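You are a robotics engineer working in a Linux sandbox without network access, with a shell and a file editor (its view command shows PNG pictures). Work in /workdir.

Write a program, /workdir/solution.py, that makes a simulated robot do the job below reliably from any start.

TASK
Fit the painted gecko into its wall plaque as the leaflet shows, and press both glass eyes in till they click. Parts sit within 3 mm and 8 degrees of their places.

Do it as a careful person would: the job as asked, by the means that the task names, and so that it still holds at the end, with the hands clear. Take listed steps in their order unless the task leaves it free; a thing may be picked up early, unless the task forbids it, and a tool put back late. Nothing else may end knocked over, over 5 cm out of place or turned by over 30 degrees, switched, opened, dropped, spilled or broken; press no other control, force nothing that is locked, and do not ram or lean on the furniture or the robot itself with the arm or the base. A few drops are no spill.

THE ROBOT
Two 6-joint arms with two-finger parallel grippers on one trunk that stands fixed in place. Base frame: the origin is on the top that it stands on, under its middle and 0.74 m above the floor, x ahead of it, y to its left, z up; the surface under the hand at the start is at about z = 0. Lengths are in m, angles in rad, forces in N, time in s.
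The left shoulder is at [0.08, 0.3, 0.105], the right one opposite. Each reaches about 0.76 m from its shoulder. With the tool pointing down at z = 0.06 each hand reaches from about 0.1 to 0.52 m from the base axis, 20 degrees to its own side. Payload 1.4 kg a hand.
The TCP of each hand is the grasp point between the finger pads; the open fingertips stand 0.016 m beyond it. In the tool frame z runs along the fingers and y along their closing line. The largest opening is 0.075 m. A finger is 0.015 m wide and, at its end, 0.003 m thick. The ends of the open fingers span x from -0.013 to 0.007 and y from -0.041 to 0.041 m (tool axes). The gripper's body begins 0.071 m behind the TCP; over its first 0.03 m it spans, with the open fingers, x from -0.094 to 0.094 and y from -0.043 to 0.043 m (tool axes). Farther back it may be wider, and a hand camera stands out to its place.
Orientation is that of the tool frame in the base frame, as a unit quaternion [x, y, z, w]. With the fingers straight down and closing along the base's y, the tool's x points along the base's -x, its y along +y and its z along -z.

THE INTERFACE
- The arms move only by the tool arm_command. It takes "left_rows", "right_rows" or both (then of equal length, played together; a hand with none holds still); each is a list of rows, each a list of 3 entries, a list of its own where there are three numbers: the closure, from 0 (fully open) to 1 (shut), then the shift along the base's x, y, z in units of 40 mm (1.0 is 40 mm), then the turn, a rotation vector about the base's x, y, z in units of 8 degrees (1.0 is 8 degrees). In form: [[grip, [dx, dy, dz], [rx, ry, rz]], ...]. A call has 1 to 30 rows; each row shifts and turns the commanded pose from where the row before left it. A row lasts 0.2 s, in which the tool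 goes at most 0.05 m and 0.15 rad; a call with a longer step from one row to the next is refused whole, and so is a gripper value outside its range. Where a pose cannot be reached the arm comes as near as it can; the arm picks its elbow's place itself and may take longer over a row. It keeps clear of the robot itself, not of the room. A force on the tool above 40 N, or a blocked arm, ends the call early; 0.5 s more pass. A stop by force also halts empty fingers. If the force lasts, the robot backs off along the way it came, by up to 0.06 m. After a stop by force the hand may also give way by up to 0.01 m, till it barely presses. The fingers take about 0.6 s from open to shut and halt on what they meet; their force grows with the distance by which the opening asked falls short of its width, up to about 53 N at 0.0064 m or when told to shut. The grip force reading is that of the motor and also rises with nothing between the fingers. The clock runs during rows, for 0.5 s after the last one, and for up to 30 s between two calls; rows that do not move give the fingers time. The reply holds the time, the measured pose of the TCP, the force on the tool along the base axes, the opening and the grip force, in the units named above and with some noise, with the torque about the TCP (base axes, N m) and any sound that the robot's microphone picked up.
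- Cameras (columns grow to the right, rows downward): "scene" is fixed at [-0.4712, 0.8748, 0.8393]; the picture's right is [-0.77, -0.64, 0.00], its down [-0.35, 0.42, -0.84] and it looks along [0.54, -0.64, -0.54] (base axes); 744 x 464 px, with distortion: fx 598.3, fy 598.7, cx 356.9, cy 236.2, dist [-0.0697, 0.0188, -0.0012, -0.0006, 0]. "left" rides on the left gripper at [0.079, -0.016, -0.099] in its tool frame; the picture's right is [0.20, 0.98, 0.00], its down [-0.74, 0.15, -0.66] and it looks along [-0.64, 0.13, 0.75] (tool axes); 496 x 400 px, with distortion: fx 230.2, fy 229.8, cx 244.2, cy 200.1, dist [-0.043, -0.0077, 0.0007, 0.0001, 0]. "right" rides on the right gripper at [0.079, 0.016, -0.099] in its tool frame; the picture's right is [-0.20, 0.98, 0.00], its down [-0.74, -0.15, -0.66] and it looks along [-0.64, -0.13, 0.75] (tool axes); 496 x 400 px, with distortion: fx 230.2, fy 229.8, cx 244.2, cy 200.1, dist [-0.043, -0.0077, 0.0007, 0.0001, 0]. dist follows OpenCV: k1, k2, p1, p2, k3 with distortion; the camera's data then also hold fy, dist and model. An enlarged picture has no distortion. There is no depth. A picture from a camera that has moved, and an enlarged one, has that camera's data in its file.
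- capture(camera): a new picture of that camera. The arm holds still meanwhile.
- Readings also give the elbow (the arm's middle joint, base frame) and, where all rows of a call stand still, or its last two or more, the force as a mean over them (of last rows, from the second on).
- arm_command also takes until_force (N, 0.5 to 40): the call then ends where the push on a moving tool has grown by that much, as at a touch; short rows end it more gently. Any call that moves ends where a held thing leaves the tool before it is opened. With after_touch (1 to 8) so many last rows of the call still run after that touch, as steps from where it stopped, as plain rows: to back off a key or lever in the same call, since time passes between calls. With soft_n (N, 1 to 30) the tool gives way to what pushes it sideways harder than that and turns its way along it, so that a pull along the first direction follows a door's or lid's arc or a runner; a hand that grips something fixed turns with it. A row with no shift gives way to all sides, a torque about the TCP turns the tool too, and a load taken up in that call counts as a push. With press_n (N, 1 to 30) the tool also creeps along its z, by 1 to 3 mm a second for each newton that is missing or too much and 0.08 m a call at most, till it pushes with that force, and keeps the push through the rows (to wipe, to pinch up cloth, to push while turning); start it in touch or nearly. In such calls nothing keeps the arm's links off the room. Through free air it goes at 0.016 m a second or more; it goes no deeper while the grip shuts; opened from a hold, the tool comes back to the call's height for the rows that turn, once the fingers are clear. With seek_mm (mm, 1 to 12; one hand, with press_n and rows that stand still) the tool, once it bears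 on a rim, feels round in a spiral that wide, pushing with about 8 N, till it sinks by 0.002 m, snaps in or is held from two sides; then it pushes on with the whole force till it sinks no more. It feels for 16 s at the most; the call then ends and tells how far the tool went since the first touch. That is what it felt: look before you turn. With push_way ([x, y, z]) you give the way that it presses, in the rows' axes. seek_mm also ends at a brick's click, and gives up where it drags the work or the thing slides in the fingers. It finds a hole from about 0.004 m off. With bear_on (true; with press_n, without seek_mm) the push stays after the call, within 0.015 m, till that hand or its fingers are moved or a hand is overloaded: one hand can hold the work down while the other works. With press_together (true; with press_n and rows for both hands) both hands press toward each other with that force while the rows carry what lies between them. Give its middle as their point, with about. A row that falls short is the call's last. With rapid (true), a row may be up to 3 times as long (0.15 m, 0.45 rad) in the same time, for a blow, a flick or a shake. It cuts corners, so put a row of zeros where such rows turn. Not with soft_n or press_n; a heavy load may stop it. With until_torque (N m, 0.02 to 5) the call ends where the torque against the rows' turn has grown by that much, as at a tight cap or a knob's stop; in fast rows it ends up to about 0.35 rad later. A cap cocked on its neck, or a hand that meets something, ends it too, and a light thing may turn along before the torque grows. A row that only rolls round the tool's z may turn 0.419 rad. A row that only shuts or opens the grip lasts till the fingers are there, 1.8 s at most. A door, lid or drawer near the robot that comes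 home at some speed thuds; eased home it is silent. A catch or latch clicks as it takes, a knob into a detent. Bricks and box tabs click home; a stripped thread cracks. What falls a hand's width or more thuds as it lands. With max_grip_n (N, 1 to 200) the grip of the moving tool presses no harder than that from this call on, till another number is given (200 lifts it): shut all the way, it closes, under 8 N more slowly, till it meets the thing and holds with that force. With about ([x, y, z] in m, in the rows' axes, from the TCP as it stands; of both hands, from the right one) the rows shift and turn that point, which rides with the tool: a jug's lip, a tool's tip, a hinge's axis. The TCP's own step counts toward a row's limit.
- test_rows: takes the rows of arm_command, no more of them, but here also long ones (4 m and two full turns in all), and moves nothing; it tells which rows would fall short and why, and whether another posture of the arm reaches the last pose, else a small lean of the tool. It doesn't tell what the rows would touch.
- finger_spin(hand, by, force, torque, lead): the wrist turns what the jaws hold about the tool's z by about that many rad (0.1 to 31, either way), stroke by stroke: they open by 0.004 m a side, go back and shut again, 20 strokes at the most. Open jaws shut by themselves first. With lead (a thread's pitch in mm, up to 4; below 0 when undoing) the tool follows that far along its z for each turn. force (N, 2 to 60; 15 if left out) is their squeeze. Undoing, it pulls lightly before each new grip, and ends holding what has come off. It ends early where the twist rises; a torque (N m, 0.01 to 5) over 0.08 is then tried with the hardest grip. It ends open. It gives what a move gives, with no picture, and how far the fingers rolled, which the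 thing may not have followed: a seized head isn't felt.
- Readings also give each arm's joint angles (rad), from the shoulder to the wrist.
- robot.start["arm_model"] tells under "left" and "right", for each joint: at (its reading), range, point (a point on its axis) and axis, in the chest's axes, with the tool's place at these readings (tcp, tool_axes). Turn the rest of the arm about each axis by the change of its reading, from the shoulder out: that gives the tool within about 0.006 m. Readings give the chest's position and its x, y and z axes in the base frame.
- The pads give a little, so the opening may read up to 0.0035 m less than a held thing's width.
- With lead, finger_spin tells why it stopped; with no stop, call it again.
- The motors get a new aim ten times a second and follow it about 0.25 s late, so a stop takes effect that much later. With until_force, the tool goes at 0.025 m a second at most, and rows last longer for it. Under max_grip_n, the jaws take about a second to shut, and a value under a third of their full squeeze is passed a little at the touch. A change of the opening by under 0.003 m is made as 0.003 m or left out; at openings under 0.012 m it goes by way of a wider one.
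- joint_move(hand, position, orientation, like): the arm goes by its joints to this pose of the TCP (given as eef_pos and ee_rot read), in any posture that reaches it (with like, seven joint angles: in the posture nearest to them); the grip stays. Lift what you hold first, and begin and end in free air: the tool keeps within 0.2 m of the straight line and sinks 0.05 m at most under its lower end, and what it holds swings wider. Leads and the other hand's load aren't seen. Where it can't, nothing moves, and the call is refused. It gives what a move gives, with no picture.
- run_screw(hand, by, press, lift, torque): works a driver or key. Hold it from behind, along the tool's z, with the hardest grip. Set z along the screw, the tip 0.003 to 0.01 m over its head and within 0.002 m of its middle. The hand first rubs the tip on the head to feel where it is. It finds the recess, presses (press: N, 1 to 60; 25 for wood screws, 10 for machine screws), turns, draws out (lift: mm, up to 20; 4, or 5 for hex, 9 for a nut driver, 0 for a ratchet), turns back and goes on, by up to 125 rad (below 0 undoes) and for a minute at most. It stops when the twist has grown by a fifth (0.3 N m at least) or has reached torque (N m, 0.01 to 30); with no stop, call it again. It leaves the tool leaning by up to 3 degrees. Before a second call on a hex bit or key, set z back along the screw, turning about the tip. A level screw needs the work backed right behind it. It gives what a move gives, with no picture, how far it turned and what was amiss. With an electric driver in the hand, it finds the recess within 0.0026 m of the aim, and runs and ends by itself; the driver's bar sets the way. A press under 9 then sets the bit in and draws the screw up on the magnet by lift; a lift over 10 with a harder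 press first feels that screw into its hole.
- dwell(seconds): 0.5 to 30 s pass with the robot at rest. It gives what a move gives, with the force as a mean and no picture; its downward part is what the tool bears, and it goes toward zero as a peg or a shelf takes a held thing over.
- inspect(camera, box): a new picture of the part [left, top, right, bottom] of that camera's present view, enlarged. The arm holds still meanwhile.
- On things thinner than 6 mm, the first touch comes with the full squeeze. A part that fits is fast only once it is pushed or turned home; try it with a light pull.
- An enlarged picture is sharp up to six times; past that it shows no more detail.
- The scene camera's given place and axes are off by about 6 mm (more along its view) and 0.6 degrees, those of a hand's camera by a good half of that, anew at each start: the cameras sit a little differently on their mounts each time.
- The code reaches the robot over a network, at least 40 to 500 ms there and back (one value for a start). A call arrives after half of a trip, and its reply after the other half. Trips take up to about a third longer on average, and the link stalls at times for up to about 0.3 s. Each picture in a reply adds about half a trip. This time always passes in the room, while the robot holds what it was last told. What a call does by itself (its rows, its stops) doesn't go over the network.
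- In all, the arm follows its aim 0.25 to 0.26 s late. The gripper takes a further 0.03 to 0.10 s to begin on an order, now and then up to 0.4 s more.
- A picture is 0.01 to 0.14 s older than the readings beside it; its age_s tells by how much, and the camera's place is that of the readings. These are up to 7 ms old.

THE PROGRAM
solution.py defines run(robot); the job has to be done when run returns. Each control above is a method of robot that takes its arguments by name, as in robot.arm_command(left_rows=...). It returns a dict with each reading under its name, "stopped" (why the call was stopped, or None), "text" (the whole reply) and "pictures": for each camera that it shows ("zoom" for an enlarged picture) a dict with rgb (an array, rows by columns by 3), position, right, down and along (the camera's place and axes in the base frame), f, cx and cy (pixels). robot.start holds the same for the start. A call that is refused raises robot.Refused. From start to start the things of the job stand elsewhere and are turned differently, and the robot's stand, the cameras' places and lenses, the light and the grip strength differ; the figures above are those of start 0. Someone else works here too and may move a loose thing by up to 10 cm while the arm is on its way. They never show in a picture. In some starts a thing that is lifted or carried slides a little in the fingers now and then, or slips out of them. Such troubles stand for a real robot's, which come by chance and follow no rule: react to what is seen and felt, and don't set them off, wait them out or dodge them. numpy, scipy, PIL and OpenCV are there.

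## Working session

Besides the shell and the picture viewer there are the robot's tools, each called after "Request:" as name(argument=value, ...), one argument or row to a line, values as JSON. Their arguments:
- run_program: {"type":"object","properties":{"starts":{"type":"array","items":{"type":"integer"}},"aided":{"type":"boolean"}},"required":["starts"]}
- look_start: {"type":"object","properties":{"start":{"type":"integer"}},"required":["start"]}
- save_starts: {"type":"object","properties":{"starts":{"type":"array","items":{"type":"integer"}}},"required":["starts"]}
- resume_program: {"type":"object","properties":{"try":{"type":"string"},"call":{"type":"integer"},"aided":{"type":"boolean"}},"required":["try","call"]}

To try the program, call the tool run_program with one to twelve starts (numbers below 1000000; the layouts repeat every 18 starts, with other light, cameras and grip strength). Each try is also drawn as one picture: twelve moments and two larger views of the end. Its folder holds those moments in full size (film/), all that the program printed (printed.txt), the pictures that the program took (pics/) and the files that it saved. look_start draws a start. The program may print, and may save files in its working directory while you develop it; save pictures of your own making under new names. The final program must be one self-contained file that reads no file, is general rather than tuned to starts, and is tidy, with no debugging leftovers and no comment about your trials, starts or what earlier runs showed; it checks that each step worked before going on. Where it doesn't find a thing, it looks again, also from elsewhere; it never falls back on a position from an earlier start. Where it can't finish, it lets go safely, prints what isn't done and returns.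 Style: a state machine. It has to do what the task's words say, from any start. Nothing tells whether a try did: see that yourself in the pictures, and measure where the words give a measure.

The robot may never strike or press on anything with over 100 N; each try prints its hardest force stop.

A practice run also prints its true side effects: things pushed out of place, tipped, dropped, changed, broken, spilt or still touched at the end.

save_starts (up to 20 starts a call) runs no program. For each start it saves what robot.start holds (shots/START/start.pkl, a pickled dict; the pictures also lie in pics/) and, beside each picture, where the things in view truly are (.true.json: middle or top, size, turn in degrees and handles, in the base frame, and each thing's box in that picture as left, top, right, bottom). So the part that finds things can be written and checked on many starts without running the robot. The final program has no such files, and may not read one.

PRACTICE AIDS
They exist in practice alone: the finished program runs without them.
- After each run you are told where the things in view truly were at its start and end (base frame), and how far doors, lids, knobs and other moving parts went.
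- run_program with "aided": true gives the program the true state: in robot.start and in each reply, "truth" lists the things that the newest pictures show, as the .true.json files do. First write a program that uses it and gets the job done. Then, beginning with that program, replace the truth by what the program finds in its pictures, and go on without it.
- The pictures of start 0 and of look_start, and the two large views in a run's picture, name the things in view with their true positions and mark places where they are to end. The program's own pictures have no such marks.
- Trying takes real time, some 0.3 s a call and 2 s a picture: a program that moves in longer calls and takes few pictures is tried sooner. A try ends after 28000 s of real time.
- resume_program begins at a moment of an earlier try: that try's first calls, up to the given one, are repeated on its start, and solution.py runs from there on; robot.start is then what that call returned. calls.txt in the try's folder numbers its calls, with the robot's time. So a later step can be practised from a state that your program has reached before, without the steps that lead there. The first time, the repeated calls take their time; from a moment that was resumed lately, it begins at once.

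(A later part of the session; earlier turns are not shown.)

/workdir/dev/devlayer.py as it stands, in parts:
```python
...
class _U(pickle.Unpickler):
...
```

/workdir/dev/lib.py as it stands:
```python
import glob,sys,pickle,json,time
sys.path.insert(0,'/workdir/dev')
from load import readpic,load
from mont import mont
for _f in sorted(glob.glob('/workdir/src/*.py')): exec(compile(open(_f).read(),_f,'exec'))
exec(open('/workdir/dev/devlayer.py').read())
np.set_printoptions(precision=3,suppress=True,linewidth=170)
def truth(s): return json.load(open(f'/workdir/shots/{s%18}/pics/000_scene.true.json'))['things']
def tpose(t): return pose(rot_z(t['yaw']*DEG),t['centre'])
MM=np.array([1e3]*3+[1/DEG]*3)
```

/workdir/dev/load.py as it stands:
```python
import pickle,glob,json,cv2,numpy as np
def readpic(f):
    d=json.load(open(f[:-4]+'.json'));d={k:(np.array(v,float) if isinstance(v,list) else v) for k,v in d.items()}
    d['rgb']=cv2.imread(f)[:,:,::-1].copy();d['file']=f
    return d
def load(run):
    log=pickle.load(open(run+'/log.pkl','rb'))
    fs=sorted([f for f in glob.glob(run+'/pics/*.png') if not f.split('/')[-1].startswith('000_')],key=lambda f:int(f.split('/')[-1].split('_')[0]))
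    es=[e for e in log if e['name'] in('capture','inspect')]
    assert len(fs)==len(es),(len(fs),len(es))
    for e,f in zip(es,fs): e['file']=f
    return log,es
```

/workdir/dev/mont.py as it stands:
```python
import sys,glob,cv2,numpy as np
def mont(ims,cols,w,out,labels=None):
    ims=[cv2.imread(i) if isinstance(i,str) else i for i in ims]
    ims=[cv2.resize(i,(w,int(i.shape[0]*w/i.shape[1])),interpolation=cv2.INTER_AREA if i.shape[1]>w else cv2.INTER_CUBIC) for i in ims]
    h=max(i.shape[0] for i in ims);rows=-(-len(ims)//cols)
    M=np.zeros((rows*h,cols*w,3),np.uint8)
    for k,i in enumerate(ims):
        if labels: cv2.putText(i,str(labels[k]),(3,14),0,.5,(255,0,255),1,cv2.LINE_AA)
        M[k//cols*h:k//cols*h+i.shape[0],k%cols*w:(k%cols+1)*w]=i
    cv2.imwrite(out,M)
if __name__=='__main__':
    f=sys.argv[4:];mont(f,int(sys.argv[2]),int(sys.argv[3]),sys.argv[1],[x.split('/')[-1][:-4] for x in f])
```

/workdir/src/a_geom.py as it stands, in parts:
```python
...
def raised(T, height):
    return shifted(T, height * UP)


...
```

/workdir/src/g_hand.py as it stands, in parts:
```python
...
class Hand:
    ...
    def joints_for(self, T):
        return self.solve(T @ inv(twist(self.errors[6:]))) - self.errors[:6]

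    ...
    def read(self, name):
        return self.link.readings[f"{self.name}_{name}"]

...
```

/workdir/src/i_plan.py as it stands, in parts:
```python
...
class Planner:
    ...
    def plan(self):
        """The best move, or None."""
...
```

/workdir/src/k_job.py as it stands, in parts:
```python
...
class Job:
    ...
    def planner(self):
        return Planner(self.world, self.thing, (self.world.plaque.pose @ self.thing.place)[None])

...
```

```bash
cd /workdir; cut -c1-260 runs/008_start1/log.txt
```

```text
0 t0 == PREPARE 
5 t7   saw 001 plaque [1.00 1.00]  [0.3230 0.0006 -0.0038] yaw -90.0 tilt 0.2 [421 425]
5 t7 == CALIBRATE 
5 t7 travel right [0.3567 -0.0248 0.1261] 1
7 t14   saw 002 plaque [1.00 0.73]  [0.3226 -0.0097 0.0061] yaw -89.3 tilt 2.2 [366 466]
7 t14 calibrate 1 misfit [0.00 -0.00 0.03 -0.01 -0.08 0.00] rms 0.0318
7 t14 travel right [0.3160 -0.0663 0.1136] 1
9 t17   saw 003 plaque [0.99 0.95]  [0.3281 0.0031 0.0072] yaw -89.2 tilt 0.0 [328 465]
9 t17 calibrate 2 misfit [-0.11 0.04 -0.13 -0.09 0.04 -0.32] rms 0.1522
9 t17 travel right [0.2648 -0.0704 0.0964] 1
11 t19   saw 004 plaque [0.99 0.99]  [0.3284 0.0047 0.0075] yaw -89.0 tilt 0.5 [411 440]
11 t19 calibrate 3 misfit [-0.31 -0.49 -0.16 -0.47 -0.29 -0.25] rms 0.4113
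11 t19 travel right [0.2328 -0.0340 0.0964] 1
13 t21   saw 005 plaque [0.99 0.98]  [0.3298 0.0028 0.0085] yaw -89.8 tilt 0.3 [411 438]
13 t21 calibrate 4 misfit [0.42 -0.31 0.71 -0.60 -0.01 -0.46] rms 0.4700
13 t21 travel right [0.2904 -0.0044 0.1335] 1
15 t23   saw 006 plaque [1.00 1.00]  [0.3272 0.0012 0.0082] yaw -89.8 tilt 0.6 [410 455]
15 t23 calibrate 5 misfit [0.81 -0.10 0.25 -1.46 0.26 0.15] rms 0.5546
15 t23 travel right [0.2280 0.0375 0.0964] 1
17 t26   saw 007 plaque [0.95 0.98]  [0.3286 0.0021 0.0099] yaw -89.7 tilt 0.2 [398 473]
17 t26 calibrate 6 misfit [0.11 -0.39 1.74 -0.44 -0.43 0.89] rms 0.6549
18 t32 travel left [0.3777 0.0860 0.0990] 1
20 t38   saw 008 plaque [0.96 0.78]  [0.3218 -0.0070 0.0048] yaw -92.3 tilt 3.4 [415 456]
20 t38 calibrate 7 misfit [0.03 -0.05 -0.06 0.14 -0.02 0.03] rms 0.6071
20 t38 travel left [0.3098 0.0858 0.1174] 1
22 t40   saw 009 plaque [0.97 0.96]  [0.3241 0.0083 0.0088] yaw -88.6 tilt 0.3 [353 445]
22 t40 calibrate 8 misfit [-0.01 0.24 0.15 -0.01 0.05 0.00] rms 0.5721
22 t40 travel left [0.2567 0.0867 0.0990] 1
24 t42   saw 010 plaque [0.96 0.98]  [0.3204 0.0087 0.0075] yaw -88.4 tilt 0.1 [416 446]
24 t42 calibrate 9 misfit [0.29 -0.19 -0.20 -0.09 0.10 0.35] rms 0.5560
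24 t42 travel left [0.2455 0.0406 0.1174] 1
26 t45   saw 011 plaque [1.00 1.00]  [0.3208 0.0082 0.0088] yaw -88.5 tilt 0.3 [423 447]
26 t45 calibrate 10 misfit [0.37 -0.23 0.83 -0.78 0.26 0.29] rms 0.5669
26 t45 travel left [0.2873 0.0062 0.1395] 1
28 t47   saw 012 plaque [1.00 1.00]  [0.3213 0.0081 0.0095] yaw -88.4 tilt 0.5 [346 440]
28 t47 calibrate 11 misfit [0.08 0.02 1.00 -1.06 -0.63 0.61] rms 0.6076
28 t47 travel left [0.2247 -0.0300 0.0990] 1
30 t50   saw 013 plaque [0.99 1.00]  [0.3222 0.0073 0.0096] yaw -88.7 tilt 0.4 [410 457]
30 t50 calibrate 12 misfit [0.67 -0.17 1.69 -1.47 0.63 -0.22] rms 0.6674
30 t50 == SURVEY 
34 t57   saw 014 thick tail [1.00 1.00]  [0.1808 -0.4169 -0.0049] yaw -7.9 tilt 0.1 [96 53]
35 t57   saw 015 right front leg [1.00 1.00]  [0.3653 -0.3747 0.0057] yaw -157.2 tilt 0.5 [72 42]
35 t57   saw 015 left hind leg [1.00 1.00]  [0.3084 -0.2524 0.0080] yaw -60.0 tilt 0.4 [68 54]
36 t57   saw 016 right front leg [1.00 1.00]  [0.3634 -0.3716 0.0092] yaw -157.2 tilt 0.6 [51 19]
36 t57   saw 016 left hind leg [1.00 1.00]  [0.3081 -0.2519 0.0089] yaw -60.0 tilt 0.5 [72 54]
37 t57   MISS 017  NONE suspect [ 0.1807 -0.1833  0.018 ]
38 t57   MISS 018  NONE no eye [0.285 0.706 0.015]
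39 t57   saw 019 eye [0.89 0.65] height 0.0092 [0.1926 0.4340 0.0089] yaw -39.2 tilt 86.2 [61 20 12]
40 t57   MISS 020  NONE no eye [0.327 0.751 0.015]
41 t57   MISS 021  NONE no eye [0.318 0.697 0.015]
42 t57   saw 022 eye [1.00 1.00] height 0.0330 [0.4052 0.2842 0.0280] yaw -0.5 tilt 3.1 [69 24 0]
42 t57 == CHOOSE 
42 t57 == SEARCH body
44 t57 travel right [0.1844 -0.2014 0.0983] 1
47 t65   saw 023 head [1.00 1.00]  [0.1814 -0.1904 0.0147] yaw -41.8 tilt 16.6 [96 57]
47 t65 travel right [0.2175 -0.1941 0.0909] 1
50 t70   MISS 024  NONE suspect [0.3277 0.246  0.018 ]
51 t70   MISS 025  NONE suspect [0.2942 0.3646 0.018 ]
51 t70 travel right [0.1439 -0.1725 0.0909] 1
53 t77 travel right [0.1988 -0.1796 0.0983] 1
56 t88 travel left [0.2696 0.3135 0.1405] 1
59 t90   saw 026 left front leg [1.00 1.00]  [0.3247 0.2639 0.0175] yaw -103.4 tilt 0.9 [42 41]
60 t90   saw 027 right hind leg [1.00 1.00]  [0.1890 0.3114 0.0193] yaw -134.3 tilt 0.6 [57 89]
61 t90   saw 028 body [1.00 1.00]  [0.2917 0.3968 0.0182] yaw 86.5 tilt 0.9 [276 101]
61 t90 == CHOOSE body
61 t90 == APPROACH body
61 t90 plan body left final c0.4 lean-12 w44 gap7
61 t90 travel left [0.2906 0.3721 0.0798] 1
63 t95   saw 029 body [1.00 1.00]  [0.2890 0.3959 0.0175] yaw 86.7 tilt 1.1 [276 127]
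63 t95 plan body left final c0.2 lean-12 w44 gap7
63 t95 == GRASP body
65 t97   saw 030 body [1.00 1.00]  [0.2880 0.3948 0.0176] yaw 86.7 tilt 0.9 [276 150]
65 t97 correction [1.08 0.88 -0.30 -0.00 0.00 -0.02]
68 t101 at pick [-0.64 0.04 0.36 0.01 -0.20 -0.30]
69 t102 width 0.0417 0.0437
71 t104   saw 031 body [1.00 1.00]  [0.2867 0.3929 0.0582] yaw 86.4 tilt 1.2 [270 103]
71 t104 hold change [1.68 0.45 -1.21 -0.41 -0.40 0.58] [270 103] [1.00 1.00]
71 t104 == CARRY body
71 t104 onward left final c0.1 lean0 w44 gap0
71 t104 travel left [0.3196 0.0358 0.0638] 1
72 t110 == FIT_PART body
73 t110   saw 032 body [1.00 1.00]  [0.3188 0.0387 0.0478] yaw -88.1 tilt 0.4 [270 101]
73 t110 hold change [-0.04 -0.02 0.14 0.06 -0.04 0.04] [270 101] [1.00 1.00]
73 t110   saw 032 plaque [1.00 0.93]  [0.3237 0.0074 0.0085] yaw -88.6 tilt 0.3 [172 233]
73 t110 offset [-1.47 -2.80 29.47 -0.18 0.33 0.52] [172 233] [1.00 0.93] plaque z 0.0085 F [-1.00 1.40 -0.20] lag [-0.0744 -0.3166 -0.5075] [1.45 -1.45 0.08]
75 t111   saw 033 body [1.00 1.00]  [0.3226 0.0361 0.0397] yaw -88.8 tilt 0.4 [270 101]
75 t111 hold change [-0.01 0.00 0.02 -0.00 -0.01 0.01] [270 101] [1.00 1.00]
75 t111   saw 033 plaque [1.00 0.94]  [0.3239 0.0082 0.0085] yaw -88.6 tilt 0.2 [164 248]
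75 t111 offset [1.89 0.83 21.35 0.32 -0.06 -0.19] [164 248] [1.00 0.94] plaque z 0.0085 F [3.20 -2.00 0.70] lag [-0.1116 0.0827 -0.3182] [0.58 -0.10 -2.38]
77 t113   saw 034 body [1.00 1.00]  [0.3216 0.0373 0.0266] yaw -88.9 tilt 0.6 [270 98]
77 t113 hold change [0.00 -0.00 -0.01 0.00 -0.02 0.01] [270 98] [1.00 1.00]
77 t113   saw 034 plaque [1.00 0.93]  [0.3247 0.0090 0.0084] yaw -88.5 tilt 0.3 [177 245]
77 t113 offset [1.47 -0.84 8.32 0.16 -0.34 -0.40] [177 245] [1.00 0.93] plaque z 0.0084 F [-2.30 1.40 0.90] lag [0.2396 0.1878 -0.0529] [0.49 0.50 -1.53]
79 t114   saw 035 body [1.00 1.00]  [0.3207 0.0379 0.0255] yaw -88.6 tilt 0.4 [270 98]
79 t114 hold change [-0.01 0.00 0.02 0.02 -0.02 0.01] [270 98] [1.00 1.00]
79 t114   saw 035 plaque [1.00 0.93]  [0.3245 0.0091 0.0086] yaw -88.4 tilt 0.2 [170 250]
79 t114 offset [0.93 -1.44 6.99 -0.08 -0.12 -0.23] [170 250] [1.00 0.93] plaque z 0.0086 F [-0.70 1.20 -0.10] lag [0.2050 0.1124 0.0415] [2.14 1.39 -0.26]
81 t116   saw 036 body [1.00 1.00]  [0.3218 0.0399 0.0258] yaw -88.4 tilt 0.4 [270 99]
81 t116 hold change [-0.00 0.00 0.00 0.02 -0.01 0.01] [270 99] [1.00 1.00]
81 t116   saw 036 plaque [0.99 0.93]  [0.3247 0.0091 0.0087] yaw -88.4 tilt 0.2 [171 249]
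81 t116 offset [-1.07 -0.53 7.21 -0.23 0.02 -0.01] [171 249] [0.99 0.93] plaque z 0.0087 F [-0.70 0.70 -0.80] lag [0.2356 -0.0020 0.0903] [2.34 0.33 0.93]
83 t117   saw 037 body [1.00 0.99]  [0.3227 0.0389 0.0274] yaw -88.4 tilt 0.4 [270 98]
83 t117 hold change [0.02 -0.00 -0.02 -0.02 0.01 0.00] [270 98] [1.00 0.99]
83 t117   saw 037 plaque [1.00 0.92]  [0.3246 0.0090 0.0086] yaw -88.4 tilt 0.3 [178 247]
83 t117 offset [-0.08 0.44 8.98 -0.15 -0.03 -0.01] [178 247] [1.00 0.92] plaque z 0.0086 F [-2.30 3.70 -2.30] lag [0.3402 -0.2765 0.1244] [1.94 0.29 0.62]
85 t118   saw 038 body [1.00 0.99]  [0.3240 0.0376 0.0242] yaw -88.4 tilt 0.6 [270 99]
85 t118 hold change [-0.00 0.01 0.03 0.04 -0.08 0.01] [270 99] [1.00 0.99]
85 t118   saw 038 plaque [1.00 0.94]  [0.3245 0.0091 0.0085] yaw -88.4 tilt 0.4 [177 263]
85 t118 offset [1.33 1.76 5.83 -0.12 -0.17 -0.03] [177 263] [1.00 0.94] plaque z 0.0085 F [0.60 -0.90 2.60] lag [0.5116 -0.1243 0.1253] [0.74 1.59 -4.18]
86 t136 seek time_s: 135.8
left_eef_pos: [0.3205, 0.0184, 0.0384]
left_ee_rot: [0.703, 0.701, -0.07, 0.102]
left_force: [-5.1, 3.2, 8.7]
left_mean force: [-2.21, 1.41, 9.62]
left_ft_torque: [-0.05, -0.13, 0.0]
left_width: 0.0417
left_finger_force: 59.7
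left_joint angles: [0.845, 0.394, 0.0, 1.682, 0.852, 1.443, -0.717]
left_elbow: [0.141, 0.2091, 0.3489]
right_eef_pos: [0.1298, -0.6131, 0.1487]
right_ee_rot: [
87 t136   saw 039 body [1.00 0.98]  [0.3241 0.0382 0.0206] yaw -88.0 tilt 3.6 [269 95]
87 t136 hold change [0.50 0.11 0.04 0.19 -2.27 1.23] [269 95] [1.00 0.98]
87 t136   saw 039 plaque [0.99 0.93]  [0.3248 0.0100 0.0073] yaw -88.4 tilt 0.2 [198 234]
87 t136 offset [1.54 1.51 3.35 0.65 -3.47 0.39] [198 234] [0.99 0.93] plaque z 0.0073 F [-5.10 3.20 8.70] lag [0.0000 0.0000 0.0000] [0.0000 0.0000 0.0000]
87 t136 == RELEASE body
90 t140 == CHECK body
91 t140   saw 040 body [1.00 1.00]  [0.3235 0.0370 0.0211] yaw -88.1 tilt 5.3 [276 149]
91 t140   saw 040 plaque [0.99 0.97]  [0.3247 0.0090 0.0088] yaw -88.5 tilt 0.4 [193 299]
91 t140 SEAT body [1.87 0.99 2.45 4.86 -2.32 0.40]
91 t140 == CHOOSE body
91 t140 == APPROACH body
91 t140 plan body left final c0.3 lean-15 w44 gap7
91 t140 travel left [0.3214 0.0622 0.0826] 1
93 t142   saw 041 body [1.00 1.00]  [0.3239 0.0374 0.0213] yaw -87.9 tilt 5.5 [276 149]
93 t142 plan body left final c0.2 lean-14 w44 gap7
93 t142 == GRASP body
95 t144   saw 042 body [1.00 1.00]  [0.3226 0.0360 0.0211] yaw -88.2 tilt 5.4 [276 150]
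95 t144 correction [-1.25 -1.39 0.34 0.22 -0.11 0.29]
97 t146 at pick [-0.69 2.21 -2.73 -0.52 -0.48 0.09]
98 t147 width 0.0414 0.0437
100 t149   saw 043 body [1.00 0.99]  [0.3228 0.0367 0.0580] yaw -88.4 tilt 4.3 [271 97]
100 t149 hold change [0.58 0.75 2.00 0.49 0.26 0.30] [271 97] [1.00 0.99]
100 t149 == CARRY body
100 t149 onward left final c0.1 lean0 w44 gap0
100 t149 travel left [0.3213 0.0398 0.0667] 1
101 t150 == FIT_PART body
102 t150   saw 044 body [1.00 1.00]  [0.3238 0.0395 0.0540] yaw -88.2 tilt 1.2 [270 95]
102 t150 hold change [0.01 -0.02 0.10 0.02 0.03 0.01] [270 95] [1.00 1.00]
102 t150   saw 044 plaque [1.00 0.94]  [0.3258 0.0092 0.0088] yaw -88.4 tilt 0.3 [180 248]
102 t150 offset [-0.39 0.41 35.31 1.01 -0.50 0.22] [180 248] [1.00 0.94] plaque z 0.0088 F [1.90 -4.10 1.00] lag [0.81 0.96 -0.25] [-1.06 -0.03 -6.28]
104 t152   saw 045 body [1.00 1.00]  [0.3238 0.0384 0.0389] yaw -88.6 tilt 0.5 [270 92]
104 t152 hold change [-0.01 0.03 0.01 0.02 -0.02 -0.00] [270 92] [1.00 1.00]
104 t152   saw 045 plaque [1.00 0.93]  [0.3246 0.0088 0.0087] yaw -88.4 tilt 0.2 [167 255]
104 t152 offset [0.27 1.49 20.26 -0.28 0.43 -0.16] [167 255] [1.00 0.93] plaque z 0.0087 F [1.90 -1.70 0.20] lag [0.2381 0.6542 -0.0534] [-1.54 0.84 -7.16]
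106 t154   saw 046 body [1.00 0.98]  [0.3226 0.0394 0.0256] yaw -88.6 tilt 0.3 [270 95]
106 t154 hold change [0.00 -0.03 -0.01 0.01 -0.02 0.01] [270 95] [1.00 0.98]
106 t154   saw 046 plaque [0.99 0.93]  [0.3241 0.0091 0.0086] yaw -88.5 tilt 0.3 [180 269]
106 t154 offset [-0.52 0.72 7.04 -0.02 0.18 -0.12] [180 269] [0.99 0.93] plaque z 0.0086 F [3.90 -4.90 0.80] lag [0.0358 0.5298 0.1042] [-2.06 0.17 -5.13]
108 t155   saw 047 body [1.00 0.99]  [0.3217 0.0389 0.0252] yaw -88.4 tilt 0.5 [270 95]
108 t155 hold change [0.01 0.01 -0.01 0.03 0.01 -0.00] [270 95] [1.00 0.99]
108 t155   saw 047 plaque [0.99 0.93]  [0.3245 0.0086 0.0089] yaw -88.5 tilt 0.3 [172 253]
108 t155 offset [-0.52 -0.50 6.40 -0.33 0.12 0.17] [172 253] [0.99 0.93] plaque z 0.0089 F [0.90 -0.90 -0.90] lag [0.0122 0.2731 -0.0100] [-1.97 0.19 -3.26]
110 t156   saw 048 body [1.00 0.97]  [0.3219 0.0382 0.0269] yaw -88.4 tilt 0.5 [270 93]
110 t156 hold change [-0.01 0.02 0.02 -0.03 -0.02 0.01] [270 93] [1.00 0.97]
110 t156   saw 048 plaque [0.99 0.94]  [0.3241 0.0084 0.0091] yaw -88.5 tilt 0.3 [177 247]
110 t156 offset [-0.04 -0.05 7.96 -0.05 -0.21 0.15] [177 247] [0.99 0.94] plaque z 0.0091 F [2.10 -1.70 -0.70] lag [0.1192 0.1238 -0.1747] [-1.56 0.34 -2.97]
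112 t158   saw 049 body [1.00 1.00]  [0.3218 0.0383 0.0213] yaw -88.4 tilt 0.7 [270 96]
112 t158 hold change [0.05 -0.02 -0.02 0.05 -0.08 0.01] [270 96] [1.00 1.00]
112 t158   saw 049 plaque [1.00 0.93]  [0.3243 0.0083 0.0089] yaw -88.5 tilt 0.3 [180 254]
112 t158 offset [-0.19 -0.24 2.46 0.09 -0.48 0.14] [180 254] [1.00 0.93] plaque z 0.0089 F [0.3000 -0.6000 0.0000] lag [0.3344 0.3130 -0.1747] [-1.56 0.24 -5.37]
114 t159   saw 050 body [1.00 0.99]  [0.3222 0.0380 0.0193] yaw -88.4 tilt 0.9 [270 93]
114 t159 hold change [-0.00 0.02 -0.00 -0.02 -0.01 0.01] [270 93] [1.00 0.99]
114 t159   saw 050 plaque [0.98 0.93]  [0.3242 0.0085 0.0086] yaw -88.5 tilt 0.3 [185 257]
114 t159 offset [0.29 0.20 0.75 0.28 -0.67 0.13] [185 257] [0.98 0.93] plaque z 0.0086 F [0.0000 -0.2000 -0.1000] lag [0.5495 0.5022 -0.1748] [-1.86 0.54 -6.37]
114 t159 == RELEASE body
117 t163 == CHECK body
118 t163   saw 051 body [1.00 1.00]  [0.3227 0.0375 0.0182] yaw -88.5 tilt 0.5 [276 129]
118 t163   saw 051 plaque [0.99 0.97]  [0.3248 0.0080 0.0086] yaw -88.5 tilt 0.3 [215 353]
118 t163 SEAT body [0.35 0.12 -0.26 -0.08 -0.15 0.02]
118 t163 == CHOOSE body
118 t163 == APPROACH head
118 t163 plan head left final c0.4 lean-29 w39 gap7
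118 t163 travel left [0.1663 -0.1692 0.0759] 1
120 t166   MISS 052 head NONE 
120 t166 == SEARCH head
120 t166 travel left [0.1764 -0.1195 0.1177] 1
123 t168   saw 053 thick tail [1.00 1.00]  [0.1946 -0.4157 0.0155] yaw -6.3 tilt 0.9 [96 49]
124 t168   saw 054 right front leg [1.00 1.00]  [0.3781 -0.3694 0.0243] yaw -155.5 tilt 0.5 [72 39]
124 t168   MISS 054  NONE suspect [ 0.4073 -0.4031  0.018 ]
125 t168   saw 055 right front leg [1.00 1.00]  [0.3780 -0.3693 0.0245] yaw -155.5 tilt 0.6 [72 38]
125 t168   saw 055 left hind leg [1.00 1.00]  [0.3188 -0.2508 0.0230] yaw -58.1 tilt 0.7 [44 27]
125 t168   MISS 055  NONE suspect [ 0.3294 -0.2901  0.018 ]
126 t168   MISS 056  NONE suspect [ 0.1922 -0.1989  0.018 ]
126 t168 travel left [0.2544 -0.1366 0.1009] 1
129 t172   saw 057 head [1.00 1.00]  [0.1898 -0.1937 0.0194] yaw -41.3 tilt 17.5 [96 45]
129 t172 == CHOOSE head
129 t172 end: calls 129 pics 70 real 218 attempts [3 1 0 0 0 0 0 0 0 0]
129 t172 errors [2.55 -0.08 0.90 1.58 -0.82 1.39] [1.11 -0.06 0.44 -2.46 0.48 -0.27] leaflet [0.4800 -0.0200 0.0000] boards [[0.3120 -0.2840 0.0000] [0.3120 0.3010 0.0000]]
```

```bash
cd /workdir; cat dev/exp4.py dev/an5.py; python3 dev/an5.py 2>&1 | cut -c1-200 | head -70; grep -v "saw\|travel\|calibrate" runs/008_start4/log.txt | cut -c1-200 | tail -62
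```

```text
def run(robot):
    b=Bot(robot)
    try:
        for h in SIDE:
            b.cmd[h]=fk(h,b.a(h));b.cmd[h][:3,3]=b.T(h)[:3,3]
        b.go('left',pose(rz(-.5)@DOWN,[.33,.12,.07]));b.go('right',pose(rz(.9)@DOWN,[.35,-.2,.07]))
        a={h:ik(h,b.cmd[h]) for h in SIDE}
        def step(d,tag,n=1):
            kw={}
            for h in SIDE:
                kw[h+'_rows']=b.rows(h,[fk(h,a[h]+d*(i+1)/n) for i in range(n)]);a[h]=a[h]+d
            b.call('arm_command',tag=tag,**kw)
        for j in range(6):
            for s in [3]*8+[-3]*10+[-1]*8+[3]*8+[1]*6:
                step(np.eye(6)[j]*s*.001,('step',j,s))
        for n in(1,4):
            for j in range(6):
                for s in(40,10,-40,-10): step(np.eye(6)[j]*s*.001,('big',j,s,n),n)
    finally: b.save()
from lib import *
import base0
for s in(1,6):
    log=pickle.load(open(f'runs/007_start{s}/log.pkl','rb'))
    for h in('left','right')[:2 if s==1 else 1]:
        print(s,h)
        E=[(e['tag'],base0.angles(h,e['state'][h+'_joint angles']),base0.ik(h,e['cmd'][h])) for e in log]
        for j in range(6):
            k=[i for i,e in enumerate(E) if e[0] and e[0][0]=='step' and e[0][1]==j]
            print(' j',j,'mv',' '.join('%d'%round((E[i][1][j]-E[i-1][1][j])*1e3) for i in k))
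            print('    err',' '.join('%d'%round((E[i][1][j]-E[i][2][j])*1e3) for i in k))
        for n in(1,4):
            print(' big',n,[[round((e[1][j]-e[2][j])*1e3) for e in E if e[0] and e[0][0]=='big' and e[0][1]==j and e[0][3]==n] for j in range(6)])
1 left
 j 0 mv 3 2 3 2 2 5 2 5 0 -4 -1 -2 -2 -3 -2 -5 -4 -3 0 0 -4 2 -2 -1 0 -6 4 2 0 3 4 1 4 2 0 5 -2 0 2 3
    err -1 -2 -2 -3 -4 -2 -3 -1 2 1 3 4 5 5 6 4 3 3 4 5 2 5 4 4 5 0 1 0 -3 -3 -2 -4 -3 -4 -5 -1 -4 -5 -4 -2
 j 1 mv 0 0 2 0 5 2 0 3 0 0 -2 2 -2 -1 1 -1 0 -9 2 -2 0 0 0 0 -4 -6 0 0 0 0 3 0 5 4 1 0 0 0 6 0
    err -4 -7 -8 -11 -9 -10 -13 -13 -10 -7 -6 -1 0 2 6 8 11 5 8 7 8 9 10 11 8 3 0 -3 -6 -9 -9 -12 -10 -9 -9 -10 -11 -12 -7 -8
 j 2 mv 0 2 5 2 2 3 4 3 -3 0 -7 -2 -2 0 -7 0 -3 -7 0 0 0 0 0 -2 0 0 0 2 10 0 0 4 0 1 0 0 7 0 0 4
    err 2 1 3 2 1 1 2 2 2 5 1 2 3 6 2 5 5 1 2 3 4 5 6 5 6 7 4 3 10 7 4 5 2 0 -1 -2 4 3 2 5
 j 3 mv 2 2 0 7 0 0 7 1 0 2 0 -5 0 0 -7 0 -7 2 0 -2 -4 0 0 0 -8 1 2 -2 0 9 0 -2 7 0 0 9 2 0 0 0
    err -4 -5 -8 -4 -7 -10 -6 -8 -5 0 3 1 4 7 3 6 2 7 8 7 4 5 6 7 0 2 1 -4 -7 -1 -4 -9 -5 -8 -9 -1 0 -1 -2 -3
 j 4 mv 0 0 0 7 0 5 -2 7 0 0 0 -5 0 -7 -4 0 0 -7 0 0 0 0 0 -7 0 0 0 2 0 0 5 0 9 -2 0 6 0 0 0 0
    err -1 -4 -7 -3 -6 -4 -9 -5 -2 1 4 2 5 1 0 3 6 2 3 4 5 6 7 1 2 3 0 -1 -4 -7 -5 -8 -2 -7 -8 -3 -4 -5 -6 -7
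 j 5 mv 0 7 0 0 6 8 0 4 0 0 -5 0 0 -6 -1 -4 -5 0 0 -5 0 0 0 0 -7 0 0 1 4 0 0 3 6 1 0 6 0 0 0 1
    err -8 -4 -7 -10 -7 -2 -5 -4 -1 2 0 3 6 3 5 4 2 5 6 2 3 4 5 6 0 1 -2 -4 -3 -6 -9 -9 -6 -8 -9 -4 -5 -6 -7 -7
 big 1 [[-2, 1, 7, 5], [-17, -8, 3, 0], [9, 2, 14, 1], [-3, 3, 10, 4], [-6, -3, 2, 5], [-8, -8, 8, 2]]
 big 4 [[-2, -3, 4, 2], [-10, -11, 4, 7], [2, -3, 4, -4], [-5, -4, 8, 11], [-4, -5, 2, 5], [-5, -6, 4, 4]]
1 right
 j 0 mv 4 0 7 1 2 5 6 1 0 -3 -2 -2 -3 -2 -3 -2 -5 -2 -2 0 -2 -3 0 0 -2 0 0 2 2 1 4 3 4 3 0 2 -2 2 0 5
    err -4 -7 -3 -5 -6 -4 -1 -3 0 0 1 2 2 3 3 4 2 3 2 3 2 0 1 2 1 2 -1 -2 -3 -5 -4 -4 -3 -3 -4 -3 -6 -5 -6 -2
 j 1 mv -1 0 5 0 3 0 6 5 2 0 0 -2 -7 -4 0 -3 0 -5 -4 0 0 0 0 0 0 0 0 0 0 0 0 0 5 -1 0 1 0 7 -1 1
    err -2 -5 -3 -6 -6 -9 -6 -4 1 4 7 8 4 3 6 6 9 7 4 5 6 7 8 9 10 11 8 5 2 -1 -4 -7 -5 -9 -10 -10 -11 -5 -7 -7
 j 2 mv 0 0 3 7 0 5 6 5 -7 -5 -4 2 -2 -7 0 0 -10 0 0 0 -2 0 0 -9 -2 0 0 9 2 2 3 7 0 9 0 0 0 0 0 2
    err 2 -1 -1 3 0 2 5 7 3 1 0 5 6 2 5 8 1 4 5 6 5 6 7 -1 -2 -1 -4 2 1 0 0 4 1 7 6 5 4 3 2 3
 j 3 mv 3 0 4 0 2 10 -2 9 0 0 -5 0 -4 0 -5 -3 -4 -3 0 0 0 0 0 -4 0 0 0 0 0 5 2 -2 7 0 0 0 0 0 0 9
    err -4 -7 -6 -9 -10 -3 -8 -2 1 4 2 5 4 7 5 5 4 4 5 6 7 8 9 6 7 8 5 2 -1 1 0 -5 -1 -4 -5 -6 -7 -8 -9 -1
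 j 4 mv 0 5 0 0 4 5 0 4 0 -2 0 0 -5 0 -6 0 -3 -4 -1 0 0 0 -4 0 0 0 0 2 0 0 5 0 5 0 0 4 0 0 0 0
    err -3 -1 -4 -7 -6 -4 -7 -6 -3 -2 1 4 2 5 2 5 5 4 4 5 6 7 4 5 6 7 4 3 0 -3 -1 -4 -2 -5 -6 -3 -4 -5 -6 -7
 j 5 mv 2 -2 2 7 3 0 0 4 0 0 0 -4 -3 0 -4 -2 -5 0 -5 0 2 0 -2 -2 -3 0 0 0 0 7 0 5 0 7 0 0 0 0 0 3
    err 1 -4 -5 -1 -1 -4 -7 -6 -3 0 3 2 2 5 4 5 3 6 2 3 6 7 6 5 3 4 1 -2 -5 -1 -4 -2 -5 -1 -2 -3 -4 -5 -6 -4
 big 1 [[-1, 1, 8, 7], [-10, -6, 4, 4], [-4, 2, 3, -1], [-1, -5, 7, 3], [-2, -3, 4, 7], [-7, -6, 6, 0]]
 big 4 [[-3, -6, 2, 2], [-8, -6, 6, 7], [-4, 3, 3, 4], [-9, -4, 5, 8], [-5, -3, 4, 5], [-3, 0, 7, 5]]
6 left
 j 0 mv 2 2 0 3 4 3 2 1 0 -1 -2 -2 -3 -4 -1 -4 -2 0 -1 -4 0 0 -3 0 0 0 0 1 0 2 4 3 0 5 0 0 2 0 4 0
    err 1 0 -3 -3 -2 -2 -3 -5 -2 0 1 2 2 1 3 2 3 6 6 3 4 5 3 4 5 6 3 1 -2 -3 -2 -2 -5 -3 -4 -5 -4 -5 -2 -3
 j 1 mv 0 0 2 2 1 11 -2 5 0 0 -3 0 0 -5 -6 -1 0 0 0 0 0 -13 0 0 -3 2 0 0 0 0 0 5 0 3 0 0 0 6 0 0
    err 1 -2 -3 -4 -6 2 -3 -1 2 5 5 8 11 9 6 8 11 14 15 16 17 5 6 7 5 8 5 2 -1 -4 -7 -5 -8 -8 -9 -10 -11 -6 -7 -8
 j 2 mv 0 5 0 5 2 0 2 5 0 -4 -1 0 0 -6 -6 -2 -7 0 -5 0 -2 0 0 0 0 0 3 4 2 1 2 10 0 2 2 0 2 1 -1 0
    err -1 1 -2 0 -1 -4 -5 -3 0 -1 1 4 7 4 1 2 -2 1 -3 -2 -3 -2 -1 0 1 2 2 3 2 0 -1 6 3 2 3 2 3 3 1 0
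 j 3 mv 7 -2 0 0 7 2 7 0 0 0 0 -5 1 -1 -7 0 -6 0 0 0 -7 2 0 0 0 0 -2 0 2 2 -2 9 -2 2 7 0 0 0 2 -2
    err 3 -2 -5 -8 -4 -5 -1 -4 -1 2 5 3 7 9 5 8 5 8 9 10 4 7 8 9 10 11 6 3 2 1 -4 2 -3 -4 2 1 0 -1 0 -3
 j 4 mv 0 0 5 0 5 0 4 5 0 -2 0 -5 2 -2 -7 0 0 -7 0 0 0 -5 0 0 0 -4 2 0 0 5 0 4 0 3 0 0 0 6 0 0
    err -3 -6 -4 -7 -5 -8 -7 -5 -2 -1 2 0 5 6 2 5 8 4 5 6 7 3 4 5 6 3 2 -1 -4 -2 -5 -4 -7 -7 -8 -9 -10 -5 -6 -7
 j 5 mv 2 5 2 0 4 0 7 3 0 0 -7 2 -2 -7 0 -5 0 0 -5 0 0 0 0 -7 0 0 1 0 0 6 -2 7 0 5 0 2 -2 0 4 3
    err -6 -4 -5 -8 -7 -10 -6 -6 -3 0 -4 1 2 -2 1 -1 2 5 1 2 3 4 5 -1 0 1 -1 -4 -7 -4 -9 -5 -8 -6 -7 -6 -9 -10 -7 -5
 big 1 [[-2, 1, 6, 5], [-13, -11, 10, 7], [-7, -5, -5, -2], [7, -1, 13, 11], [-4, -9, 7, 5], [-8, -4, 6, 4]]
 big 4 [[-3, -3, 2, 2], [-10, -8, 6, 7], [-9, -3, -2, 0], [-8, -1, 13, 14], [-6, -7, 2, 1], [-5, -8, 1, 5]]
45 t79 == GRASP body
47 t81 correction [-1.26 -0.18 -0.04 -0.02 0.00 -0.09]
50 t86 at pick [-0.44 -0.14 0.00 0.04 0.13 -0.06]
51 t88 width 0.0418 0.0437
53 t90 hold change [0.79 0.45 -0.61 -0.43 -0.10 -0.17] [272 95] [1.00 1.00]
53 t90 == CARRY body
53 t90 onward left final c0.2 lean0 w44 gap0
54 t96 == FIT_PART body
55 t96 hold change [-0.02 -0.03 0.13 0.08 -0.04 0.04] [270 89] [1.00 0.99]
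55 t96 offset [-3.77 -0.79 29.20 -0.26 0.55 0.51] [170 227] [0.99 0.93] plaque z 0.0087 F [-1.00 1.60 -1.60] lag [-0.5949 -0.0580 -0.4447] [1.32 -2.91 -0.17]
57 t99 hold change [0.01 0.00 -0.01 0.04 -0.01 0.01] [270 90] [1.00 0.99]
57 t99 offset [2.11 1.48 21.36 0.08 -0.41 -0.35] [162 251] [1.00 0.93] plaque z 0.0089 F [3.90 -3.80 1.60] lag [-0.0570 0.2196 -0.1947] [-0.47 -1.15 -2.26]
59 t101 hold change [-0.01 0.00 0.02 -0.01 -0.04 0.01] [270 91] [1.00 0.97]
59 t101 offset [0.69 -0.27 9.13 0.02 -0.38 -0.35] [177 247] [0.99 0.92] plaque z 0.0084 F [1.30 -2.20 2.50] lag [0.2039 0.1201 -0.0176] [-0.90 -1.84 -2.03]
61 t103 hold change [0.01 -0.00 -0.02 -0.02 0.00 0.01] [270 91] [1.00 0.97]
61 t103 offset [-0.73 -1.23 6.46 -0.39 0.21 0.06] [177 247] [0.99 0.93] plaque z 0.0087 F [-0.90 0.70 -0.10] lag [-0.0144 -0.3379 0.1591] [1.20 -1.47 -0.57]
63 t105 hold change [-0.00 0.01 0.01 0.02 -0.01 0.01] [270 90] [1.00 0.97]
63 t105 offset [-0.28 -0.78 6.87 -0.34 0.16 0.06] [177 246] [1.00 0.92] plaque z 0.0088 F [-1.70 0.70 -1.20] lag [-0.1647 -0.6377 -0.0171] [1.58 -1.78 0.97]
65 t107 hold change [-0.00 -0.00 0.01 0.00 -0.01 0.02] [270 91] [1.00 0.97]
65 t107 offset [-0.04 1.24 7.59 0.21 0.25 0.11] [178 265] [0.99 0.93] plaque z 0.0088 F [0.20 -0.70 -0.60] lag [-0.4652 -0.3399 -0.0470] [0.65 -1.64 2.00]
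67 t109 hold change [0.00 -0.01 0.00 -0.03 -0.00 0.02] [270 92] [1.00 0.97]
67 t109 offset [0.12 0.28 7.55 0.06 0.08 0.05] [177 263] [1.00 0.88] plaque z 0.0088 F [1.70 -1.90 -0.90] lag [-0.5304 -0.3557 -0.1426] [0.06 -1.66 3.01]
69 t111 hold change [0.02 0.01 -0.03 0.03 -0.00 0.00] [270 91] [1.00 0.98]
69 t111 offset [0.36 0.48 2.79 0.23 -0.10 0.06] [194 248] [1.00 0.92] plaque z 0.0088 F [0.90 -0.90 -0.30] lag [-0.3798 -0.1830 -0.1429] [0.06 -1.36 -0.19]
71 t113 hold change [-0.01 0.01 -0.01 0.06 0.03 0.01] [270 92] [1.00 0.98]
71 t113 offset [0.21 0.25 -0.05 0.23 -0.15 0.03] [189 255] [0.96 0.93] plaque z 0.0086 F [1.70 -1.00 0.40] lag [-0.2560 -0.2150 -0.1354] [0.36 -1.66 -0.09]
71 t113 == RELEASE body
74 t118 == CHECK body
75 t118 SEAT body [0.21 0.27 -0.27 -0.11 -0.15 -0.00]
75 t118 == CHOOSE body
75 t118 == SEARCH head
85 t138   MISS 037  NONE suspect [ 0.3565 -0.6719  0.018 ]
86 t138   MISS 038  NONE suspect [ 0.4118 -0.6674  0.018 ]
92 t150   MISS 039  NONE suspect [ 0.5354 -0.0035  0.018 ]
95 t153   MISS 040  NONE suspect [ 0.178  -0.3207  0.018 ]
95 t153 == CHOOSE head
95 t153 == APPROACH head
95 t153 plan head right final c9.8 lean-24 w39 gap2
97 t163 held up right None [right hand out of reach, approached as far as the arm can]
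98 t164 plan head right final c9.7 lean-24 w39 gap2
99 t167 held up right None [right hand out of reach, approached as far as the arm can]
100 t168 plan head right final c9.7 lean-24 w39 gap2
101 t171 held up right None [right hand out of reach, approached as far as the arm can]
102 t172 plan head right final c9.6 lean-24 w39 gap2
103 t175 held up right None [right hand out of reach, approached as far as the arm can]
104 t176 plan head right final c9.7 lean-24 w39 gap2
105 t178 held up right None [right hand out of reach, approached as far as the arm can]
106 t180 == CHOOSE head
106 t180 == APPROACH head
106 t180 plan head right final c9.7 lean-24 w39 gap2
107 t182 held up right None [right hand out of reach, approached as far as the arm can]
108 t184 plan head right final c9.7 lean-24 w39 gap2
109 t186 held up right None [right hand out of reach, approached as far as the arm can]
110 t188 plan head right final c9.6 lean-24 w39 gap2
111 t190 held up right None [right hand out of reach, approached as far as the arm can]
112 t191 plan head right final c9.7 lean-24 w39 gap2
113 t194 held up right None [right hand out of reach, approached as far as the arm can]
114 t195 plan head right final c9.7 lean-24 w39 gap2
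115 t198 held up right None [right hand out of reach, approached as far as the arm can]
116 t199 == CHOOSE head
116 t199 end: calls 116 pics 52 real 199 attempts [1 3 0 0 0 0 0 0 0 0]
116 t199 errors [-1.72 -0.08 -0.20 -3.94 -1.07 -1.74] [-1.63 -0.11 0.59 0.41 -1.28 0.28] leaflet [0.5280 0.0160 0.0000] boards [[0.3690 0.2830 0.0000] [0.3180 0.6970 0.0000]]
```

```bash
cd /workdir; D=runs/008_start1/dbg; python3 dev/mont.py v/m.png 4 450 $D/001*.jpg $D/017*.jpg $D/019*.jpg $D/024*.jpg $D/030*.jpg $D/038*.jpg $D/052*.jpg $D/056*.jpg; python3 -c "
import pickle
L=pickle.load(open('runs/008_start1/log.pkl','rb'));print(L[85]['reply']['text'][400:]);print([k for k in L[85]['reply']])"
```

```text
0.604, 0.787, -0.085, 0.098]
right_force: [-0.6, 1.2, -0.7]
right_mean force: [-0.21, 1.08, -0.47]
right_ft_torque: [-0.06, -0.01, 0.01]
right_width: 0.075
right_finger_force: 0.1
right_joint angles: [-1.344, 0.117, 0.0, 1.595, 1.171, 1.576, -0.035]
right_elbow: [0.0711, -0.3489, 0.3672]
left joints allow a turn about the tool's z of: [1.222, -2.967]
the left tool went since the first touch: [-0.0006, 0.0002, -0.0022]
chest position: [-0.0, -0.0002, 0.105]
chest axes: [[1.0, 0.0, 0.0001], [0.0, 1.0, 0.0], [-0.0001, 0.0, 1.0]]
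['stopped', 'text', 'time_s', 'left_eef_pos', 'left_ee_rot', 'left_force', 'left_mean force', 'left_ft_torque', 'left_width', 'left_finger_force', 'left_joint angles', 'left_elbow', 'right_eef_pos', 'right_ee_rot', 'right_force', 'right_mean force', 'right_ft_torque', 'right_width', 'right_finger_force', 'right_joint angles', 'right_elbow', "left joints allow a turn about the tool's z of", 'the left tool went since the first touch', 'chest position', 'chest axes', 'truth']
```

View /workdir/v/m.png

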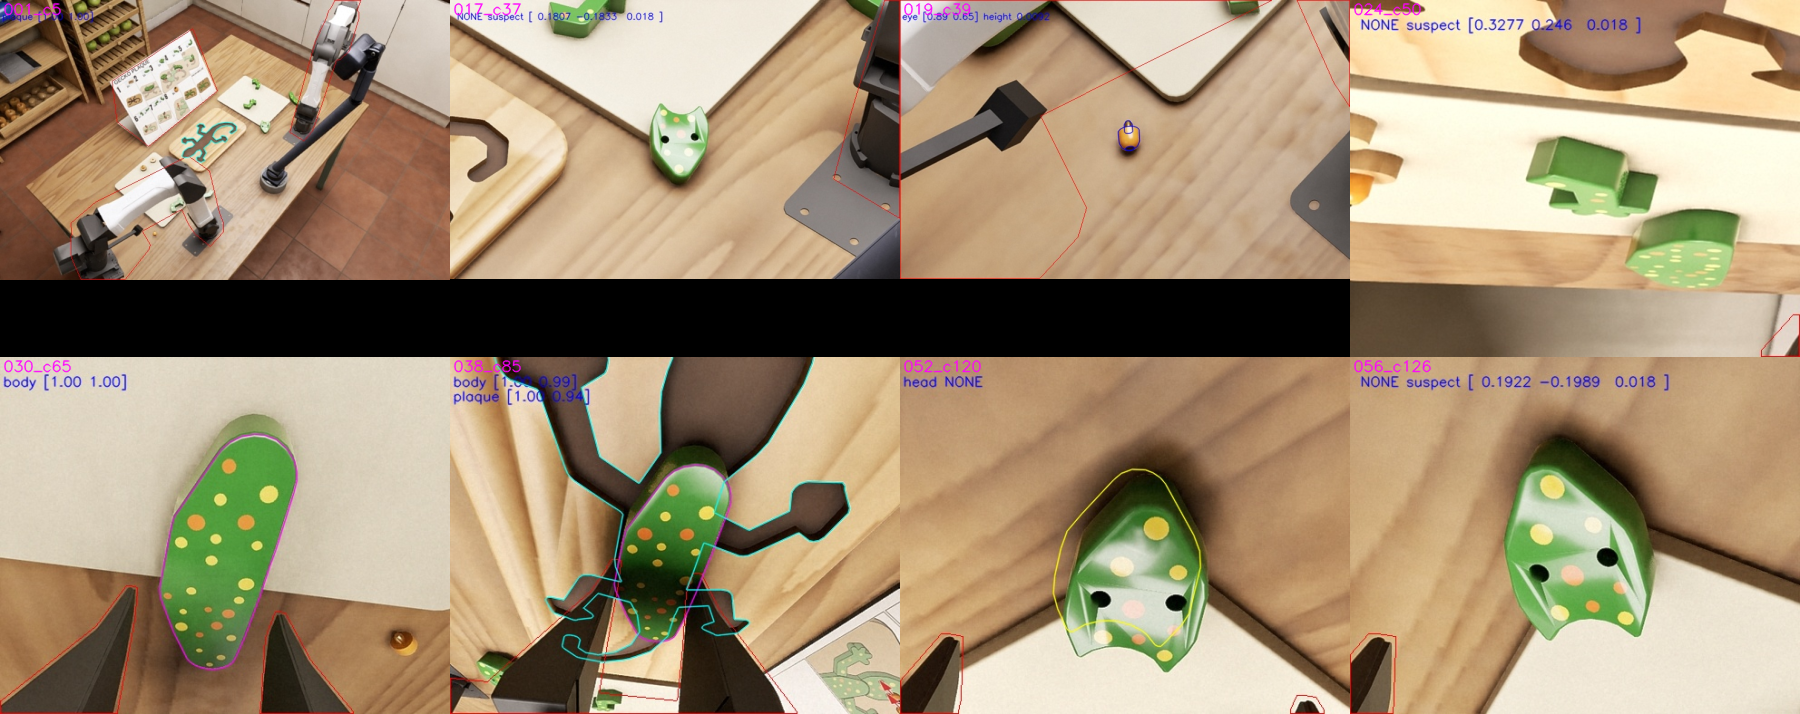

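```bash
cd /workdir; ls runs/008_start1/pics | head -12; cat > dev/q.py <<'E'
from lib import *
L=pickle.load(open('runs/008_start4/log.pkl','rb'))
for e in L[94:100]:
    r=e['reply']
    if 'right_eef_pos' in r: print(e['n'],len(e['kw']['right_rows']),r['right_eef_pos'],r['right_joint angles'],[l for l in r['text'].split('\n') if 'reach' in l or 'limit' in l or 'allow' in l])
import zlib
job,n=_U(io.BytesIO(zlib.decompress(open('runs/008_start4/state/0095_APPROACH.pkl','rb').read()))).load()
m=job.planner().plan();h=m.hand;print(h.joints_for(m.pick),h.joints_for(raised(m.pick,.045)),m.pick)
print([(j['range']) for j in pickle.load(open('shots/4/start.pkl','rb'))['arm_model']['right']['joints']])
E
python3 dev/q.py; grep -n "travel" runs/008_start4/log.txt | tail -3; python3 dev/mont.py v/m.png 3 600 runs/008_start4/film/*1[01]*.png runs/008_start4/dbg/001*.jpg; ls runs/008_start4/film
```

```text
000_left.json
000_left.png
000_right.json
000_right.png
000_scene.json
000_scene.png
001_zoom.json
001_zoom.png
003_zoom.json
003_zoom.png
006_scene.json
006_scene.png
158:110 t188 travel right [0.1607 -0.3743 0.0646] 3
161:112 t191 travel right [0.1607 -0.3743 0.0646] 3
164:114 t195 travel right [0.1607 -0.3743 0.0646] 3
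00_0s.png
01_16s.png
02_27s.png
03_49s.png
04_65s.png
05_79s.png
06_90s.png
07_107s.png
08_125s.png
09_151s.png
10_168s.png
11_199s.pngTraceback (most recent call last):
  File "/workdir/dev/q.py", line 5, in <module>
    if 'right_eef_pos' in r: print(e['n'],len(e['kw']['right_rows']),r['right_eef_pos'],r['right_joint angles'],[l for l in r['text'].split('\n') if 'reach' in l or 'limit' in l or 'allow' in l])
                                              ~~~~~~~^^^^^^^^^^^^^^
KeyError: 'right_rows'
```

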